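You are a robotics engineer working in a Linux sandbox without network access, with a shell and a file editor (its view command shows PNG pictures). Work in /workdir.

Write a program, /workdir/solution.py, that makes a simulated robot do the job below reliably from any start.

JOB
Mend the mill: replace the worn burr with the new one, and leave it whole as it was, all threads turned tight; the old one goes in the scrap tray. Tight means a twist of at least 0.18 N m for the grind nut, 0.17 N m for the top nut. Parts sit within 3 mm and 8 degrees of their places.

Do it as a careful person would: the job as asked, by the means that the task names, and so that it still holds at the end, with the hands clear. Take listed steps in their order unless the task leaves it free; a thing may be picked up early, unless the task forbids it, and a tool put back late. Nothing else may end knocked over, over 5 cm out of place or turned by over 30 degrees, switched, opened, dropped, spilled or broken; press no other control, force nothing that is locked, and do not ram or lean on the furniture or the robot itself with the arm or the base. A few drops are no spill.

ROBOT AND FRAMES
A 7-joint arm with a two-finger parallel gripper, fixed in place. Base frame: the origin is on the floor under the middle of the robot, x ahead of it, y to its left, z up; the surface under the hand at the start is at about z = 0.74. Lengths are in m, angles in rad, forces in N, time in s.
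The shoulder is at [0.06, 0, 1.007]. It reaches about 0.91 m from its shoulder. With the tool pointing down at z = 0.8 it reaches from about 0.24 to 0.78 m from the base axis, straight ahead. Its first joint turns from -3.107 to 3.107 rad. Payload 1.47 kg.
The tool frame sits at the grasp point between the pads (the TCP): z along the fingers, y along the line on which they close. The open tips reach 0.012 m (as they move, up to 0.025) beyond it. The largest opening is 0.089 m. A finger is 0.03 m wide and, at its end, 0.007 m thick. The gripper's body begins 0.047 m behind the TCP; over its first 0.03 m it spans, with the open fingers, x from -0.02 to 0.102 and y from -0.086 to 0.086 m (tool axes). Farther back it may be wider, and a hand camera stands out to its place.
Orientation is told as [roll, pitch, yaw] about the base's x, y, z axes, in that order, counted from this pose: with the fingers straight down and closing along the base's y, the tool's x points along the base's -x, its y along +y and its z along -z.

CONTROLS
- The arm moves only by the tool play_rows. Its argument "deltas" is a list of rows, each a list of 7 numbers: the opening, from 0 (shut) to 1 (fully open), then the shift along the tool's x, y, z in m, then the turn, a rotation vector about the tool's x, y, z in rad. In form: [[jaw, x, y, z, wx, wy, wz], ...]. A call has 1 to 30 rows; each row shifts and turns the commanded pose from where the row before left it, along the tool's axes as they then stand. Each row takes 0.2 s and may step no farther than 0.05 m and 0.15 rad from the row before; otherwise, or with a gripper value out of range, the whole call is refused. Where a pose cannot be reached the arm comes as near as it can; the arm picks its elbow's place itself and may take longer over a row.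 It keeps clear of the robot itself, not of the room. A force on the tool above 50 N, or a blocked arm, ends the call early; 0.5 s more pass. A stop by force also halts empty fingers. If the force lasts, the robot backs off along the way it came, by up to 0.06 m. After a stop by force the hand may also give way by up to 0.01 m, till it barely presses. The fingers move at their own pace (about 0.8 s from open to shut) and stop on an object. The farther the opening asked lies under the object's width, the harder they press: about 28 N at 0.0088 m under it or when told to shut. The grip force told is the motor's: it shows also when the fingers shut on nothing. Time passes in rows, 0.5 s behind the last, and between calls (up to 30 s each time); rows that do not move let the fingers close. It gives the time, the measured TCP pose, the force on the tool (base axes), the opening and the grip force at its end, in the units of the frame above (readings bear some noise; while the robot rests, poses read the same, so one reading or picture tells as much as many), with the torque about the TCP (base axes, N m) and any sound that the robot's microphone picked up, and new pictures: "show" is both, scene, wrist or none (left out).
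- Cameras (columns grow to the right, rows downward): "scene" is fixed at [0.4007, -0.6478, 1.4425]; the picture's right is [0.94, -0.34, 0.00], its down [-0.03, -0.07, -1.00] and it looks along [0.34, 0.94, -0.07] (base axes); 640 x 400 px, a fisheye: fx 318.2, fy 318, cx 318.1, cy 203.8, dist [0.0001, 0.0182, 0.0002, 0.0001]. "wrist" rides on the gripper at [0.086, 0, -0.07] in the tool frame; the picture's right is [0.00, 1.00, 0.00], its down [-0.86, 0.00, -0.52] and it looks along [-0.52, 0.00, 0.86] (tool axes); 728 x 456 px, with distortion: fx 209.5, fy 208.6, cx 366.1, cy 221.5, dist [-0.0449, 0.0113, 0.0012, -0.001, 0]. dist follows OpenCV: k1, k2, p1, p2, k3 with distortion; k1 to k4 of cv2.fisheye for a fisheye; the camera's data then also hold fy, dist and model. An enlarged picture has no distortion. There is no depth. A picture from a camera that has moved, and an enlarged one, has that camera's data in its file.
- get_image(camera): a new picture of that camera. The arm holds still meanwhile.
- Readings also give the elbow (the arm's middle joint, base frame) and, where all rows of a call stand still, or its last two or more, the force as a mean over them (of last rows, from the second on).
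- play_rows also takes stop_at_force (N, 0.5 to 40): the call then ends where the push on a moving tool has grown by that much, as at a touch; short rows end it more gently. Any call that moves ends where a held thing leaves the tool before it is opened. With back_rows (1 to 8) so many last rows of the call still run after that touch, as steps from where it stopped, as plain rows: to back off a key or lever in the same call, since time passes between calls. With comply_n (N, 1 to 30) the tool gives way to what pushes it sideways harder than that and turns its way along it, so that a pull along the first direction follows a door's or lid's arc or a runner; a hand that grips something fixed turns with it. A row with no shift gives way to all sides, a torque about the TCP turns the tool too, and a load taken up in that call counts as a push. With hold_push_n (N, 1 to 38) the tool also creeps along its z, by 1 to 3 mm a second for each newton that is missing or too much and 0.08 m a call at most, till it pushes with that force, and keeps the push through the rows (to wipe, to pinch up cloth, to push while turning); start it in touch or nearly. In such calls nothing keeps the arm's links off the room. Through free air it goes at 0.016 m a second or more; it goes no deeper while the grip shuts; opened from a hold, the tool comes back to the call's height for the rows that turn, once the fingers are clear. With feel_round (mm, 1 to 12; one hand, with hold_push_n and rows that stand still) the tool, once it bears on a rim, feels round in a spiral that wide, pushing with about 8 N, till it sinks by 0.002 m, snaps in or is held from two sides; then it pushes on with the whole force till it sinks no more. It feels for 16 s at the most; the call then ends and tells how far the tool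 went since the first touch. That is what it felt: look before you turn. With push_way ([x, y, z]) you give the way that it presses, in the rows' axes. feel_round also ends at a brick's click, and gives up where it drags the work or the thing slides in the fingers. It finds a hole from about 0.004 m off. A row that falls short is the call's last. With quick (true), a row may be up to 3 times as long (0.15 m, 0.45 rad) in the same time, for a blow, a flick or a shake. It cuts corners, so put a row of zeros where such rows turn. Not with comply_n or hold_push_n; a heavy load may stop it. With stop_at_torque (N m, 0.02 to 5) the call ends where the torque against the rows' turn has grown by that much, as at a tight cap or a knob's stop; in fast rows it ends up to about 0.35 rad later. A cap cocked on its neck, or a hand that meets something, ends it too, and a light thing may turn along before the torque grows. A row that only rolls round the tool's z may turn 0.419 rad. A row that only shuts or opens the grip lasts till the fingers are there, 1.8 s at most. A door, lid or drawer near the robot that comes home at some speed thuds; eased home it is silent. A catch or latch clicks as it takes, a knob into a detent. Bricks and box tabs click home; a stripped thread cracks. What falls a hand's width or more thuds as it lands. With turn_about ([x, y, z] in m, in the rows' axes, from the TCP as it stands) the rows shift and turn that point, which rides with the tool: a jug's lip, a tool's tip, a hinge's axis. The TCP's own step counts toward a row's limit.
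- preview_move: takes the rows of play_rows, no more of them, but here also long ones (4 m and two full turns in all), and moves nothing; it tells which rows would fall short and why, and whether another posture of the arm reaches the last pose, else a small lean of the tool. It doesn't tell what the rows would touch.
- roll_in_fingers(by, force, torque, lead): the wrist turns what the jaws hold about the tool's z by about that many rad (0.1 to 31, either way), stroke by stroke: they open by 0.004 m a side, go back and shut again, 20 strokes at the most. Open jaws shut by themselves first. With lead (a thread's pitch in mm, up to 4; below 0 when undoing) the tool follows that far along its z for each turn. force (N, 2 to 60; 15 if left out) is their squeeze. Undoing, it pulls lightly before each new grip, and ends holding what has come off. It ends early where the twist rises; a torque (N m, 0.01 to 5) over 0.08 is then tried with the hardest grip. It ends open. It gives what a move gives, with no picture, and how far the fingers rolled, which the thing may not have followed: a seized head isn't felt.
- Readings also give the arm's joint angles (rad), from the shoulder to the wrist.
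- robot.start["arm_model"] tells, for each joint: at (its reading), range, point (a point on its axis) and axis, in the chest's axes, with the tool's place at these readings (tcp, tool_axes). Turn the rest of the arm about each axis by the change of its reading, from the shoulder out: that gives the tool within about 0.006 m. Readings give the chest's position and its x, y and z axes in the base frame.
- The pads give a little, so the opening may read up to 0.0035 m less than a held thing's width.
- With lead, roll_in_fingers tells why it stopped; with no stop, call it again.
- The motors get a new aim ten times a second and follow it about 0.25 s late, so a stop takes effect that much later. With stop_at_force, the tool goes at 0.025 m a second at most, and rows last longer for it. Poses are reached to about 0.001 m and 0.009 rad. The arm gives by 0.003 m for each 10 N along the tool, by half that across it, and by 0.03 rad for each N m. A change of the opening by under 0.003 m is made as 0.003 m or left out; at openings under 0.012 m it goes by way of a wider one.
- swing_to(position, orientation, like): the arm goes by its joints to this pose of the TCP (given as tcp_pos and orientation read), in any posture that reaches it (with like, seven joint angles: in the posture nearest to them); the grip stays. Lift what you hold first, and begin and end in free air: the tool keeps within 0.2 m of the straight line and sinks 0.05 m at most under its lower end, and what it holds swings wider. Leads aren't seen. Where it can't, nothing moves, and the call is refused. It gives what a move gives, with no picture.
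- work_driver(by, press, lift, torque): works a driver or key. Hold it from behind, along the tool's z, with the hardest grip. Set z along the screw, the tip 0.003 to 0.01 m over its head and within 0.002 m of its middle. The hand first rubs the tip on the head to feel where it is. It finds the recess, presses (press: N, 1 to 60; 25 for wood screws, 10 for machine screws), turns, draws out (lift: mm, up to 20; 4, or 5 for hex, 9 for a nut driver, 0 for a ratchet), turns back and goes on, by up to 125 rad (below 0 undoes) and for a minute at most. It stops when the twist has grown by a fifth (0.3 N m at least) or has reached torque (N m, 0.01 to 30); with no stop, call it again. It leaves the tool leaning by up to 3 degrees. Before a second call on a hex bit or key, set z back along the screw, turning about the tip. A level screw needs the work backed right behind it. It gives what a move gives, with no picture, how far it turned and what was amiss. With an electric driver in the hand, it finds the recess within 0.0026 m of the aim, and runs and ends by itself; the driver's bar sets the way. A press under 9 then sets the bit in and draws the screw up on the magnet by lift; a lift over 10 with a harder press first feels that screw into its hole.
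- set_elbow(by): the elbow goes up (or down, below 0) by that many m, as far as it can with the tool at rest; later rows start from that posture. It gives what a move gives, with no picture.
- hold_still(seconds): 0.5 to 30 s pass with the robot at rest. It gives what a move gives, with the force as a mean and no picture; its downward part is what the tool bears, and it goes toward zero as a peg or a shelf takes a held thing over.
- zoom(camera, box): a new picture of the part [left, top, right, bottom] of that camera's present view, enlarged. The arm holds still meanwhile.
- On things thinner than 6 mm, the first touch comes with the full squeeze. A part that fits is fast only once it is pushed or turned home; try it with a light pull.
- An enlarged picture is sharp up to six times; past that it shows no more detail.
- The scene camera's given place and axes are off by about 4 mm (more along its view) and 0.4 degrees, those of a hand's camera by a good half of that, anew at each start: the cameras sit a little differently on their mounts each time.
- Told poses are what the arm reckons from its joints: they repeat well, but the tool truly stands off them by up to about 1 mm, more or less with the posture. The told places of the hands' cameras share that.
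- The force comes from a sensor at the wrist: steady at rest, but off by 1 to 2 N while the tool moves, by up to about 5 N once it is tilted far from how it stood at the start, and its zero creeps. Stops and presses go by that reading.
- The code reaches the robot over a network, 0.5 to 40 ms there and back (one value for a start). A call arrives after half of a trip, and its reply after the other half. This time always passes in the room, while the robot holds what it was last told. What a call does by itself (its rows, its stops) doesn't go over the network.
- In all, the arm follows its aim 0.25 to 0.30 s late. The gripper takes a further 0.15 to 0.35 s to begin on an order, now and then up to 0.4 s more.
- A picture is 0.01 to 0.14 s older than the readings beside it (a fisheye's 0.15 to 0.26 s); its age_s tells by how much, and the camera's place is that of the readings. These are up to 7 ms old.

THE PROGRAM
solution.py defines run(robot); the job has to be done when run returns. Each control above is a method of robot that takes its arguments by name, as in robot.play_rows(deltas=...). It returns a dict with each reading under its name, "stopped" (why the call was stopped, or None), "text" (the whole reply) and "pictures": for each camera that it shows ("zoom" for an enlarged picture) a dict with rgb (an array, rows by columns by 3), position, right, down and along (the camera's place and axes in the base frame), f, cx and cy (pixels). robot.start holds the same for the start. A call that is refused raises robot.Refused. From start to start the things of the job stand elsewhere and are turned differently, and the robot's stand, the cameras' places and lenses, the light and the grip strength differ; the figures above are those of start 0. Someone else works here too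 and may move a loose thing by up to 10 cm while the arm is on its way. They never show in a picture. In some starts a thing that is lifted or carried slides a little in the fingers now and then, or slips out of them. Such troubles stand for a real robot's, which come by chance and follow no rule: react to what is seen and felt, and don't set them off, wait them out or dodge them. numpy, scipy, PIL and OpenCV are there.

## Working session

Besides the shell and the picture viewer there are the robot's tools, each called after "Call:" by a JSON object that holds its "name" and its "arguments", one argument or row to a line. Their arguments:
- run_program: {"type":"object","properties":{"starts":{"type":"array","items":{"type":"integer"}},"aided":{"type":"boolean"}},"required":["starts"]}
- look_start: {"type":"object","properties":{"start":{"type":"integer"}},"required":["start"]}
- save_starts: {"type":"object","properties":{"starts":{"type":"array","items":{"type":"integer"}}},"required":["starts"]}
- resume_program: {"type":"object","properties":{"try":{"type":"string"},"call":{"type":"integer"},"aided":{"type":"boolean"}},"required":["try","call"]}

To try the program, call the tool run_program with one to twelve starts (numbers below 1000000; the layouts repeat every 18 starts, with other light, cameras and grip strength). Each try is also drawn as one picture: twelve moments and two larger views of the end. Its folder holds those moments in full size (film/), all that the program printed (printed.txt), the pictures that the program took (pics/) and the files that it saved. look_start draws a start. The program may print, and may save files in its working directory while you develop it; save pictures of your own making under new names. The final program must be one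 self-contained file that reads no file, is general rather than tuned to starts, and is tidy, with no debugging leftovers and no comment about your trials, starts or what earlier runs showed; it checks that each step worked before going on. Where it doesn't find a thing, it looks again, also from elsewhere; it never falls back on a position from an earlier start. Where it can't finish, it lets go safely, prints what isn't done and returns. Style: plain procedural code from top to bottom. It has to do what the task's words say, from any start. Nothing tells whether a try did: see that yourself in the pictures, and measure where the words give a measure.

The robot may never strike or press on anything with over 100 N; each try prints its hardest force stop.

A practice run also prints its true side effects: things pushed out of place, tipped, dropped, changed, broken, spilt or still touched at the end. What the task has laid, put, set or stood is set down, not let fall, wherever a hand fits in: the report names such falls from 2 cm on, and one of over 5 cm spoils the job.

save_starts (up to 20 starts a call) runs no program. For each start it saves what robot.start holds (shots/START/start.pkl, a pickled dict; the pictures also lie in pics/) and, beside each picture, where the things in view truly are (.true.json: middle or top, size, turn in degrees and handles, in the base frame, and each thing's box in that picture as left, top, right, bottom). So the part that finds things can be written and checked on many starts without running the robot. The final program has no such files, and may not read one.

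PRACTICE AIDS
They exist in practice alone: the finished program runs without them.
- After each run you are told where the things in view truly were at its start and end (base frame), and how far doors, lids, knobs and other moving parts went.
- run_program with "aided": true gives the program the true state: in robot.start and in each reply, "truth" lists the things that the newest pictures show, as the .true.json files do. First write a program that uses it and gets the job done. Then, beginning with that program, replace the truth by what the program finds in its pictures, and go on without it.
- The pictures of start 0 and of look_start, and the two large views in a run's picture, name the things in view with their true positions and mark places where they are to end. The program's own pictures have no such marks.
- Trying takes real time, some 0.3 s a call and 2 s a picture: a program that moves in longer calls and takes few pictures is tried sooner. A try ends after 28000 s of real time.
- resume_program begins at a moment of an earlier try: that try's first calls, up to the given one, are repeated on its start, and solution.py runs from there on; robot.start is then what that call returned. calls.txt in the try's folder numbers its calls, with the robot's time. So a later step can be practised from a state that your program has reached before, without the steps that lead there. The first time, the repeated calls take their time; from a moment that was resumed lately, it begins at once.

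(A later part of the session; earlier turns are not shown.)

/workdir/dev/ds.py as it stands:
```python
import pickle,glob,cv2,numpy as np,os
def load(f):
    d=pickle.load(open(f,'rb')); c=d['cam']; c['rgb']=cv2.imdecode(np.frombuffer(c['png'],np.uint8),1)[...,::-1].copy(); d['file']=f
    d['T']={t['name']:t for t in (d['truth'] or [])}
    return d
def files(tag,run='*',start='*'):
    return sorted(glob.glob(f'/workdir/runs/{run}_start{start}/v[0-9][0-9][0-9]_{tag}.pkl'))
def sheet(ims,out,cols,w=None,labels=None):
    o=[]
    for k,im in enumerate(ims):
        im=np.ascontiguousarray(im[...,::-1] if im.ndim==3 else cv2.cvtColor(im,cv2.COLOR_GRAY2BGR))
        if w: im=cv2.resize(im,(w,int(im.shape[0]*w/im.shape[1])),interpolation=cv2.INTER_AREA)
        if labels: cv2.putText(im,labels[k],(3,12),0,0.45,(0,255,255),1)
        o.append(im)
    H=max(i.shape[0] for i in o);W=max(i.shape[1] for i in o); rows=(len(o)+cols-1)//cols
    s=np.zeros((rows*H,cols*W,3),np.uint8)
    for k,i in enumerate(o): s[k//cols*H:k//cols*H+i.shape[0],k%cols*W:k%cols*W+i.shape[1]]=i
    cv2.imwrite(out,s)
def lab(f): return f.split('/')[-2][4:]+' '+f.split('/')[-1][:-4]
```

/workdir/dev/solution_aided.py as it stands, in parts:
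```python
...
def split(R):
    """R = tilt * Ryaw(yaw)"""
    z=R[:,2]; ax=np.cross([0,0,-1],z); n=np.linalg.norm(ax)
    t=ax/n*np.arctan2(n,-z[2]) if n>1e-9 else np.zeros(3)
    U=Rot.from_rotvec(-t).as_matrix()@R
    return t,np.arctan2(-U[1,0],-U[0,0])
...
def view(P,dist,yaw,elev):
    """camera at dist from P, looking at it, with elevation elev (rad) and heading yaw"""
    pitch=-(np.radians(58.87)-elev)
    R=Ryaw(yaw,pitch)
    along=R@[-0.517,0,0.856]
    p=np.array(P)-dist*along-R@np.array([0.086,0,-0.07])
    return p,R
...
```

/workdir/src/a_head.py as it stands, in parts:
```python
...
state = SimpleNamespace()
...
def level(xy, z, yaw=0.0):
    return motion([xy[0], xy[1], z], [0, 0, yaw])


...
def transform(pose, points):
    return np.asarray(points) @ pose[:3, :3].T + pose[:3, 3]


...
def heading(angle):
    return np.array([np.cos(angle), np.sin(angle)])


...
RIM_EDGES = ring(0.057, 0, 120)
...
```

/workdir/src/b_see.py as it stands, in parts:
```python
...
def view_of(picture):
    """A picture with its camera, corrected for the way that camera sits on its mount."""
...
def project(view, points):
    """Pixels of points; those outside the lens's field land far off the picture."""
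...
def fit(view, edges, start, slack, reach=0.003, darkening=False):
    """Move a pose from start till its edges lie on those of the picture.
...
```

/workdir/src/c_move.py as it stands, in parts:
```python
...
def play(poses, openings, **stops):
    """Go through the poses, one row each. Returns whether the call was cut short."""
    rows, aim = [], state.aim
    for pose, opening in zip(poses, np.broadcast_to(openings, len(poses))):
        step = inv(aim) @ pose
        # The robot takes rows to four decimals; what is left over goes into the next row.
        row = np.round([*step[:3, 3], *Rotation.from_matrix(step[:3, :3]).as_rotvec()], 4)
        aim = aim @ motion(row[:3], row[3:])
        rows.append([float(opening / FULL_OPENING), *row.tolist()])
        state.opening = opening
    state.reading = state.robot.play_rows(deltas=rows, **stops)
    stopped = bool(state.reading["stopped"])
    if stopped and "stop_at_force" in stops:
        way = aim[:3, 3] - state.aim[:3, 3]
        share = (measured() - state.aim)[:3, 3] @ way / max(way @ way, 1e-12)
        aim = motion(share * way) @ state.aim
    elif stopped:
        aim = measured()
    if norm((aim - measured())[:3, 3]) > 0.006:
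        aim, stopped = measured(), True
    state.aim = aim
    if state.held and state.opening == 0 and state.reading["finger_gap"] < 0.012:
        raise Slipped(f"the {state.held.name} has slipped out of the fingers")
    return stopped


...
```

```bash
cd /workdir; cat dev/lib.py; grep "measure_mill  " runs/019_start2/log.txt | cut -c1-150; ls runs/019_start2 | head -30
```

```text
import sys,time; sys.path.insert(0,'/workdir/dev')
from ds import *; from v0 import calib
exec(open('/workdir/src/a_head.py').read()+open('/workdir/src/b_see.py').read())
np.set_printoptions(precision=2,suppress=True,linewidth=180)
state.mount=np.eye(4)
def sn(f): return int(f.split('/')[-2].split('start')[1])
def get(f,cal=True):
    d=load(f); M,c=calib(sn(f)); state.mount=motion(c[:3],c[3:]) if cal else np.eye(4); return d,view_of(d['cam']),M
NAMES={'top':(TOP_NUT,'top nut'),'gri':(GRIND_NUT,'grind nut'),'bea':(BRIDGE,'bearing bridge'),'new':(NEW_BURR,'new burr'),'mil':(CRANK,'mill crank'),'wor':(WORN_BURR,'worn burr')}
def tpose(t):
    c=np.array(t['centre'][:2]); a=np.radians(t['yaw'])
    if 'crank' in t['name']: c=c-0.044*heading(a)
    return level(c,t['foot_top_z'][0],a)
def hand(d): 
    H=np.eye(4); H[:3,:3]=Rotation.from_euler('xyz',d['o']).as_matrix(); H[:3,3]=d['p']; return H@np.diag([-1.,1,-1,1])
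  32.5 c26     = measure_mill  -> 0.0002344 <0.6367,0.0798,0.8650 y90.0 t0.0> sup [0.87] v13 truth [0.635, 0.08] z0.74 y-90.0 t0 (v13)
  33.8 c29     = measure_mill  -> 0.0008855 <0.6375,0.0802,0.8650 y90.0 t0.0> sup [0.78] v15 truth [0.635, 0.08] z0.74 y-90.0 t0 (v15)
 229.9 c152    = measure_mill  -> 0.0007266 <0.6368,0.0804,0.8650 y90.0 t0.0> sup [0.87] v36 truth [0.635, 0.08] z0.74 y-90.0 t0 (v36)
 231.3 c155    = measure_mill  -> 0.0005459 <0.6363,0.0803,0.8650 y90.0 t0.0> sup [0.78] v38 truth [0.635, 0.08] z0.74 y-90.0 t0 (v38)
 252.2 c172    = measure_mill  -> 0.0006043 <0.6368,0.0802,0.8650 y90.1 t0.0> sup [0.9] v41 truth [0.635, 0.08] z0.74 y-90.0 t0 (v41)
 253.4 c175    = measure_mill  -> 0.000279 <0.6370,0.0804,0.8650 y90.1 t0.0> sup [0.88] v43 truth [0.635, 0.08] z0.74 y-90.0 t0 (v43)
 427.3 c281    = measure_mill  -> 0.0005418 <0.6365,0.0801,0.8650 y90.0 t0.0> sup [0.86] v61 truth [0.635, 0.08] z0.74 y-90.0 t0 (v61)
 428.5 c284    = measure_mill  -> 0.0005283 <0.6368,0.0797,0.8650 y90.0 t0.0> sup [0.81] v63 truth [0.635, 0.08] z0.74 y-90.0 t0 (v63)
 453.6 c301    = measure_mill  -> 0.0005742 <0.6364,0.0801,0.8650 y90.0 t0.0> sup [0.96] v66 truth [0.635, 0.08] z0.74 y-90.0 t0 (v66)
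 455.0 c304    = measure_mill  -> 0.0007677 <0.6358,0.0795,0.8650 y90.0 t0.0> sup [0.96] v68 truth [0.635, 0.08] z0.74 y-90.0 t0 (v68)
 506.1 c341    = measure_mill  -> 0.0008652 <0.6361,0.0803,0.8650 y90.0 t0.0> sup [0.84] v78 truth [0.635, 0.08] z0.74 y-90.0 t0 (v78)
 538.8 c366    = measure_mill  -> 0.0009295 <0.6364,0.0795,0.8650 y90.0 t0.0> sup [0.7] v86 truth [0.635, 0.08] z0.74 y-90.0 t0 (v86)
 569.3 c391    = measure_mill  -> 0.001394 <0.6378,0.0797,0.8650 y90.0 t0.0> sup [0.72] v94 truth [0.635, 0.08] z0.74 y-90.0 t0 (v94)
 578.2 c399    = measure_mill  -> 0.0011 <0.6367,0.0798,0.8650 y90.0 t0.0> sup [0.72] v96 truth [0.635, 0.08] z0.74 y-90.0 t0 (v96)
 701.9 c474    = measure_mill  -> 0.0009085 <0.6376,0.0800,0.8650 y90.0 t0.0> sup [0.65] v113 truth [0.635, 0.08] z0.74 y-90.0 t0 (v113)
 708.0 c482    = measure_mill  -> 0.0009137 <0.6369,0.0806,0.8650 y90.0 t0.0> sup [0.67] v115 truth [0.635, 0.08] z0.74 y-90.0 t0 (v115)
 735.1 c507    = measure_mill  -> 0.0007635 <0.6368,0.0798,0.8650 y90.0 t0.0> sup [0.72] v123 truth [0.635, 0.08] z0.74 y-90.0 t0 (v123)
calls.txt
film
film.png
log.txt
moves.txt
pics
printed.txt
solution.py
v001_find_mill_.pkl
v002_find_mill_.pkl
v003_study_mill_.pkl
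v004_study_mill_.pkl
v005_study_mill_.pkl
v006_study_mill_.pkl
v007_study_mill_.pkl
v008_study_mill_.pkl
v009_study_mill_.pkl
v010_study_mill_.pkl
v011_search_newburr.pkl
v012_search_newburr.pkl
v013_grip_on_shaft_topnut.pkl
v014_grip_on_shaft_topnut.pkl
v015_grip_on_shaft_topnut.pkl
v016_grip_on_shaft_topnut.pkl
v017_unscrew_topnut.pkl
v018_unscrew_topnut.pkl
v019_unscrew_topnut.pkl
v020_unscrew_topnut.pkl
v021_unscrew_topnut.pkl
v022_unscrew_topnut.pkl
```

```bash
cd /workdir; cat > dev/lib.py <<'E'
import sys,time,re; sys.path.insert(0,'/workdir/dev')
from ds import *
exec(open('/workdir/src/a_head.py').read()+open('/workdir/src/b_see.py').read())
np.set_printoptions(precision=2,suppress=True,linewidth=180)
state.mount=np.eye(4)
def sn(f): return int(f.split('/')[-2].split('start')[1])
def get(f):
    d=load(f); state.mount=d['mount']; return d,view_of(d['cam'])
def vf(run,start,n): return glob.glob(f'/workdir/runs/{run:03d}_start{start}/v{n:03d}_*.pkl')[0]
def tpose(t):
    c=np.array(t['centre'][:2]); a=np.radians(t['yaw'])
    if 'crank' in t['name']: c=c-0.044*heading(a)
    return level(c,t['foot_top_z'][0],a)
def hand(d): 
    H=np.eye(4); H[:3,:3]=Rotation.from_euler('xyz',d['o']).as_matrix(); H[:3,3]=d['p']; return H@np.diag([-1.,1,-1,1])
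def draw(view,pose,edges,col=(0,255,0),im=None):
    im=np.clip(view.rgb,0,255).astype(np.uint8).copy() if im is None else im
    for p in project(view,transform(pose,edges[:,:3])): cv2.circle(im,(int(p[0]*16),int(p[1]*16)),16,col,-1,cv2.LINE_AA,4)
    return im
E
cat > dev/t12.py <<'E'
from lib import *
ims=[];L=[]
for s,ns in ((2,(13,15,16,94,95,96,97,113,114,115)),(0,(13,15,36,99,100))):
  for n in ns:
    d,v=get(vf(19,s,n)); c=d['cam']
    r=fit(v,RIM_EDGES,d['mill'],[0.005,0.005,0.005,1e-4,1e-4,1e-6],0.004,True)
    r2=fit(v,RIM_EDGES,d['mill'],[0.005,0.005,0.00002,1e-4,1e-4,1e-6],0.004,True)
    print(s,n,c.get('age_s'),np.array(c['position'])*1000,np.array(d['p'])*1000,'rim',r[0][:3,3]*1000,round(r[1],2),r2[0][:3,3]*1000,round(r2[1],2))
    if n in(15,94,96,113,99,36): ims.append(draw(v,r[0],RIM_EDGES));L.append(f'{s} {n}')
print(list(c))
sheet(ims,'/workdir/pics/a.png',3,600,L)
E
cd dev; python t12.py
```

```text
2 13 0.129 [ 608.6   -0.9 1099.7] [ 636.9   79.9 1029.8] rim [636.68  79.84 864.84] 0.84 [636.67  79.79 864.99] 0.84
2 15 0.107 [ 608.2   -1.  1037.2] [636.4  79.9 967.6] rim [637.49  80.2  866.81] 0.78 [637.08  80.94 865.01] 0.37
2 16 0.117 [ 608.    -0.6 1007.3] [636.2  80.4 937.4] rim [636.7   80.06 865.31] 0.17 [636.83  80.42 865.  ] 0.17
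2 94 0.108 [ 587.6  149.1 1034.3] [636.8  78.9 964.6] rim [637.81  79.71 866.35] 0.72 [637.65  79.19 865.01] 0.46
2 95 0.111 [ 587.7  148.8 1034.4] [636.8  78.9 964.6] rim [637.39  79.23 866.  ] 0.16 [637.97  78.38 865.  ] 0.16
2 96 0.129 [ 588.2  150.2 1034.2] [637.3  79.8 964.7] rim [636.71  79.82 865.45] 0.72 [636.72  79.69 865.03] 0.61
2 97 0.132 [ 588.2  150.2 1034.1] [637.3  79.8 964.7] rim [636.62  80.16 865.79] 0.14 [637.08  79.49 865.  ] 0.14
2 113 0.107 [ 686.1   10.5 1037.5] [636.7  79.2 965.7] rim [637.61  79.99 865.24] 0.65 [637.58  80.06 865.02] 0.64
2 114 0.12 [ 685.8   10.6 1036.5] [636.7  79.2 965.7] rim [636.22  80.53 863.86] 0.68 [636.17  80.41 864.99] 0.35
2 115 0.13 [ 686.1    9.7 1037.8] [637.3  79.5 966.5] rim [636.91  80.57 864.93] 0.67 [636.92  80.55 864.99] 0.67
0 13 0.11 [ 575.5 -232.  1100.7] [ 634.9 -170.4 1030.3] rim [ 635.13 -170.22  864.98] 0.82 [ 635.12 -170.22  865.  ] 0.82
0 15 0.128 [ 575.9 -232.1 1037.6] [ 635.5 -170.3  967.3] rim [ 636.11 -170.66  866.24] 0.73 [ 636.06 -170.25  865.01] 0.38
0 36 0.113 [ 576.8 -231.9 1032.7] [ 636.  -169.8  962.3] rim [ 636.23 -170.5   865.91] 0.87 [ 636.19 -170.12  865.01] 0.47
0 99 0.114 [ 683.6 -238.8 1039.2] [ 635.4 -170.7  966.1] rim [ 635.01 -169.12  864.08] 0.65 [ 635.06 -169.12  864.99] 0.34
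0 100 0.118 [ 683.6 -238.7 1039.4] [ 635.4 -170.7  966.1] rim [ 635.33 -169.82  864.88] 0.65 [ 635.35 -169.84  864.99] 0.65
['position', 'right', 'down', 'along', 'f', 'cx', 'cy', 'age_s', 'png', 'rgb']
```

View /workdir/pics/a.png

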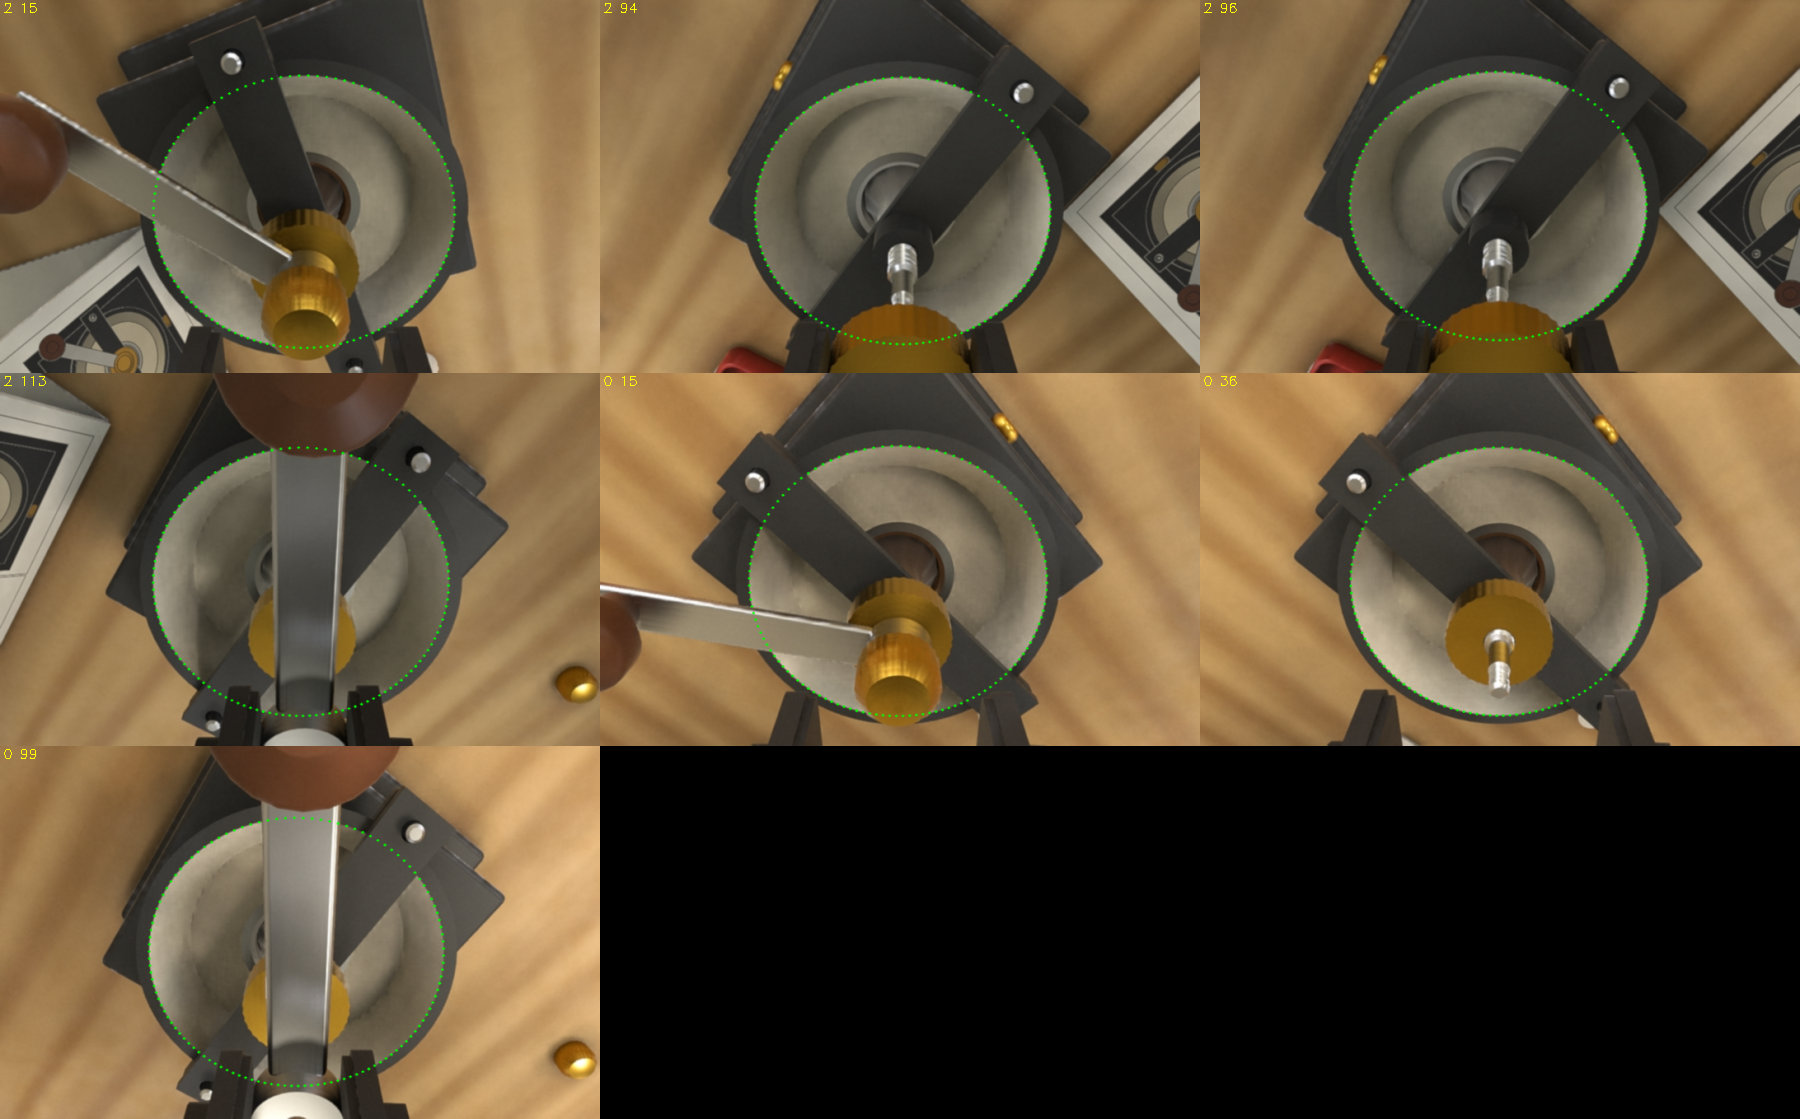

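```bash
cd /workdir; grep -rh -i "roll" runs/0*/printed.txt runs/0*/log.txt 2>/dev/null | cut -c1-420 | head -12; grep -h "roll_in" runs/*/calls.txt | cut -c1-300 | head; grep -l "left the tool" runs/*/*.txt
```

```text
fingers rolled: -12.008
fingers rolled: -12.008
fingers rolled: -12.008
  t 212.4 [-0.1, 0.2, -0.6] tcp_pos: [0.6348, -0.17, 0.9498] | orientation: [-0.002, 0.002, -1.042] | torque: [-0.03, -0.01, -0.01] | finger_gap: 0.0245 | gripper_force: 28.1 | fingers rolled: -6.807 | strokes: 3 | stopped: it has come off its thread and is still held | STOP: it has come off its thread and is still held
['stopped', 'text', 'time', 'tcp_pos', 'orientation', 'force', 'torque', 'finger_gap', 'gripper_force', 'joint angles', 'elbow', 'chest position', 'chest axes', 'fingers rolled', 'strokes', 'truth', 'pictures']
  t 287.9 [-0.18, 0.13, 0.13] tcp_pos: [0.5931, -0.1705, 1.0477] | orientation: [-0.127, -0.616, 0.405] | torque: [-0.02, 0.01, -0.01] | finger_gap: 0.0 | gripper_force: 23.1 | fingers rolled: 0.0 | strokes: 0 | stopped: the jaws are shut, and hold nothing | STOP: the jaws are shut, and hold nothing
s rolled: 0.017
roll None (-21.0, [0.635, -0.17, 0.92]) (-67.0, 0, [0.652, -0.21, 0.916])
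6 59.0 s roll_in_fingers
8 120.9 s roll_in_fingers
10 185.0 s roll_in_fingers
6 59.0 s roll_in_fingers
8 120.9 s roll_in_fingers
10 185.0 s roll_in_fingers
13 212.4 s roll_in_fingers
6 59.0 s roll_in_fingers
8 120.9 s roll_in_fingers
10 185.0 s roll_in_fingers
runs/017_start1/log.txt
runs/017_start10/log.txt
runs/017_start15/log.txt
runs/017_start3/log.txt
runs/017_start7/log.txt
runs/019_start1/moves.txt
```

```bash
cd /workdir; python - <<'E'
import json,glob
for f in glob.glob('shots/0/pics/*.true.json')+glob.glob('shots/0/*.true.json'):
    print(f)
    for t in json.load(open(f)) if isinstance(json.load(open(f)),list) else json.load(open(f)).get('things',[]): print(json.dumps(t)[:420])
E
grep -h "unscrew_\(top\|grind\)nut" runs/019_start0/moves.txt | grep " n10" | sed 's/play_rows//; s/q\[[^]]*\]//' | cut -c1-160 | sed -n '1,2p;11,12p'
```

```text
shots/0/pics/000_wrist.true.json
{"name": "new burr", "centre": [0.682, -0.027, 0.757], "size": [0.034, 0.034, 0.034], "yaw": -99.0, "tilt": 0, "foot_top_z": [0.74, 0.774], "box": [396, 220, 407, 234]}
{"name": "bearing bridge", "centre": [0.635, -0.17, 0.874], "size": [0.15, 0.022, 0.018], "yaw": -90.0, "tilt": 0, "foot_top_z": [0.865, 0.883], "box": [315, 232, 381, 241]}
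{"name": "mill crank", "centre": [0.66, -0.206, 0.917], "size": [0.11, 0.026, 0.036], "yaw": -55.0, "tilt": 0, "foot_top_z": [0.899, 0.935], "box": [309, 241, 352, 275]}
{"name": "grind nut", "centre": [0.635, -0.17, 0.889], "size": [0.036, 0.036, 0.012], "yaw": -90.0, "tilt": 0, "foot_top_z": [0.883, 0.895], "box": [339, 234, 356, 248]}
{"name": "top nut", "centre": [0.635, -0.17, 0.92], "size": [0.025, 0.025, 0.019], "yaw": -90.0, "tilt": 0, "foot_top_z": [0.911, 0.93], "box": [340, 243, 352, 256]}
{"name": "worn burr", "centre": [0.635, -0.17, 0.848], "size": [0.034, 0.034, 0.034], "yaw": -90.0, "tilt": 0, "foot_top_z": [0.831, 0.865], "box": [342, 223, 356, 232]}
{"name": "mill scrap", "top": [0.665, -0.43, 0.744], "size": [0.104, 0.084], "yaw": -90.0}
{"name": "hand coffee mill", "centre": [0.635, -0.17, 0.831], "size": [0.156, 0.156, 0.182], "yaw": -90.0, "tilt": 0, "foot_top_z": [0.74, 0.922], "box": [316, 184, 381, 256]}
shots/0/pics/000_scene.true.json
{"name": "new burr", "centre": [0.682, -0.027, 0.757], "size": [0.034, 0.034, 0.034], "yaw": -99.0, "tilt": 0, "foot_top_z": [0.74, 0.774]}
{"name": "bearing bridge", "centre": [0.635, -0.17, 0.874], "size": [0.15, 0.022, 0.018], "yaw": -90.0, "tilt": 0, "foot_top_z": [0.865, 0.883], "box": [326, 419, 366, 466]}
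{"name": "mill crank", "centre": [0.66, -0.206, 0.917], "size": [0.11, 0.026, 0.036], "yaw": -55.0, "tilt": 0, "foot_top_z": [0.899, 0.935], "box": [339, 428, 387, 451]}
{"name": "grind nut", "centre": [0.635, -0.17, 0.889], "size": [0.036, 0.036, 0.012], "yaw": -90.0, "tilt": 0, "foot_top_z": [0.883, 0.895], "box": [335, 429, 352, 442]}
{"name": "top nut", "centre": [0.635, -0.17, 0.92], "size": [0.025, 0.025, 0.019], "yaw": -90.0, "tilt": 0, "foot_top_z": [0.911, 0.93], "box": [338, 420, 350, 432]}
{"name": "worn burr", "centre": [0.635, -0.17, 0.848], "size": [0.034, 0.034, 0.034], "yaw": -90.0, "tilt": 0, "foot_top_z": [0.831, 0.865], "box": [335, 444, 346, 455]}
{"name": "mill scrap", "top": [0.665, -0.43, 0.744], "size": [0.104, 0.084], "yaw": -90.0}
{"name": "hand coffee mill", "centre": [0.635, -0.17, 0.831], "size": [0.156, 0.156, 0.182], "yaw": -90.0, "tilt": 0, "foot_top_z": [0.74, 0.922], "box": [300, 417, 393, 504]}
  39.4 c34 unscrew_topnut  n10 {} p[0.6353, -0.1704, 0.9378] o[0.0, 0.0, -1.382] F[-4.6, 1.3, 1.0] T[0.12, -0.08, -0.02] gap0.0239   []
  48.4 c39 unscrew_topnut  n10 {} p[0.6352, -0.17, 0.9381] o[0.0, -0.003, -1.384] F[-3.3, 1.0, 0.7] T[-0.02, -0.05, -0.02] gap0.0248   []
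 178.9 c131 unscrew_grindnut  n10 {} p[0.6352, -0.1707, 0.9092] o[0.002, 0.0, -1.379] F[-5.1, 1.4, 1.5] T[-0.1, 0.02, -0.03] gap0.0347   []
 188.0 c136 unscrew_grindnut  n10 {} p[0.6351, -0.1706, 0.9109] o[0.0, -0.004, -1.381] F[-3.6, 1.8, 0.9] T[-0.04, -0.03, -0.03] gap0.0353   []
```

```bash
cd /workdir; for s in 1 3 7 10 15; do echo == $s; grep -B2 -A2 "left the tool" runs/017_start$s/log.txt | cut -c1-260 | head -6; done; grep -h -B3 -A3 "s rolled: 0.017" runs/*/printed.txt runs/*/log.txt | cut -c1-500
```

```text
== 1
141.9  un 1 [-0.4  1.5 -1.9] [0.93, 2.88, -3.43] [0.07, 0.01, -0.01] 0.0351 None
141.9 free_gri offset [-1.5 -0.5 18.6] tilt 0 yaw 19.0 gap 0.0351 gf 27.3 [0.635, 0.03, 0.891]
143.5 LOST grind nut stopped in row 6: the held thing left the tool; the commanded pose is now the measured one [0.635, 0.0299, 0.9672] []
147.4 {'name': 'grind nut', 'centre': [0.628, 0.027, 0.891], 'size': [0.036, 0.036, 0.012], 'yaw': 15.0, 'tilt': 0, 'foot_top_z': [0.885, 0.897]}
== 3
95.4 free_top offset [-0.2  0.4 20.3] tilt 0 yaw 98.0 gap 0.0248 gf 28.1 [0.635, 0.03, 0.929]
96.6 lifted_top offset [-0.4 -0.1 19.5] tilt 0 yaw 98.0 gap 0.0248 gf 28.3 [0.635, 0.029, 0.959]
101.7 STOP stopped in row 23: the held thing left the tool; the commanded pose is now the measured one 0.0
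101.7 LOST top nut stopped in row 23: the held thing left the tool; the commanded pose is now the measured one [0.4805, -0.0005, 0.9781] ['heard: thud']
105.5 {'name': 'top nut', 'centre': [0.491, 0.001, 0.749], 'size': [0.025, 0.025, 0.019], 'yaw': -23.0, 'tilt': 0, 'foot_top_z': [0.74, 0.759]}
== 7
295.5 grip_bea offset [ 0.2 -0.6 17.5] tilt 0 yaw -90.0 gap 0.0219 gf 27.9 [0.347, -0.131, 0.749]
297.1 up_bea offset [-1.1 -0.5 17.1] tilt 0 yaw -90.0 gap 0.0219 gf 27.5 [0.347, -0.13, 0.799]
298.5 STOP stopped in row 5: the held thing left the tool; the commanded pose is now the measured one 0.0
298.5 LOST bearing bridge stopped in row 5: the held thing left the tool; the commanded pose is now the measured one [0.3458, -0.1315, 0.9684] ['heard: thud']
302.3 {'name': 'bearing bridge', 'centre': [0.366, -0.13, 0.749], 'size': [0.15, 0.022, 0.018], 'yaw': -90.0, 'tilt': 0, 'foot_top_z': [0.74, 0.758]}
== 10
143.7  un 1 [ 0.6  0.6 -1.8] [3.1, 0.53, -1.6] [0.03, 0.01, 0.01] 0.036 None
143.7 free_gri offset [-0.8 -0.4 18.7] tilt 0 yaw -25.0 gap 0.036 gf 28.0 [0.47, -0.498, 0.891]
145.2 LOST grind nut stopped in row 5: the held thing left the tool; the commanded pose is now the measured one [0.4703, -0.4973, 0.9575] []
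148.7 {'name': 'grind nut', 'centre': [0.469, -0.497, 0.891], 'size': [0.036, 0.036, 0.012], 'yaw': -27.0, 'tilt': 0, 'foot_top_z': [0.885, 0.897]}
== 15
29.4  un 0 [-0.4  0.8 -2.3] [0.38, 2.6, -2.04] [0.04, -0.06, 0.03] 0.0249 None
29.4 free_top offset [-0.8 -0.4 16.4] tilt 0 yaw 145.0 gap 0.0249 gf 27.7 [0.635, 0.23, 0.921]
31.0 LOST top nut stopped in row 3: the held thing left the tool; the commanded pose is now the measured one [0.6347, 0.2301, 0.9759] []
34.8 {'name': 'top nut', 'centre': [0.633, 0.231, 0.921], 'size': [0.025, 0.025, 0.019], 'yaw': 154.0, 'tilt': 0, 'foot_top_z': [0.911, 0.93]}
wait None (-21.0, [0.635, -0.17, 0.92]) (-67.0, 0, [0.652, -0.211, 0.916])
wait None (-21.0, [0.635, -0.17, 0.92]) (-67.0, 0, [0.652, -0.211, 0.916])
wait None (-21.0, [0.635, -0.17, 0.92]) (-67.0, 0, [0.652, -0.211, 0.916])
s rolled: 0.017
strokes: 2
stopped: the twist at the wrist rose to the torque asked for 655.9 0.1
roll None (-21.0, [0.635, -0.17, 0.92]) (-67.0, 0, [0.652, -0.21, 0.916])
```

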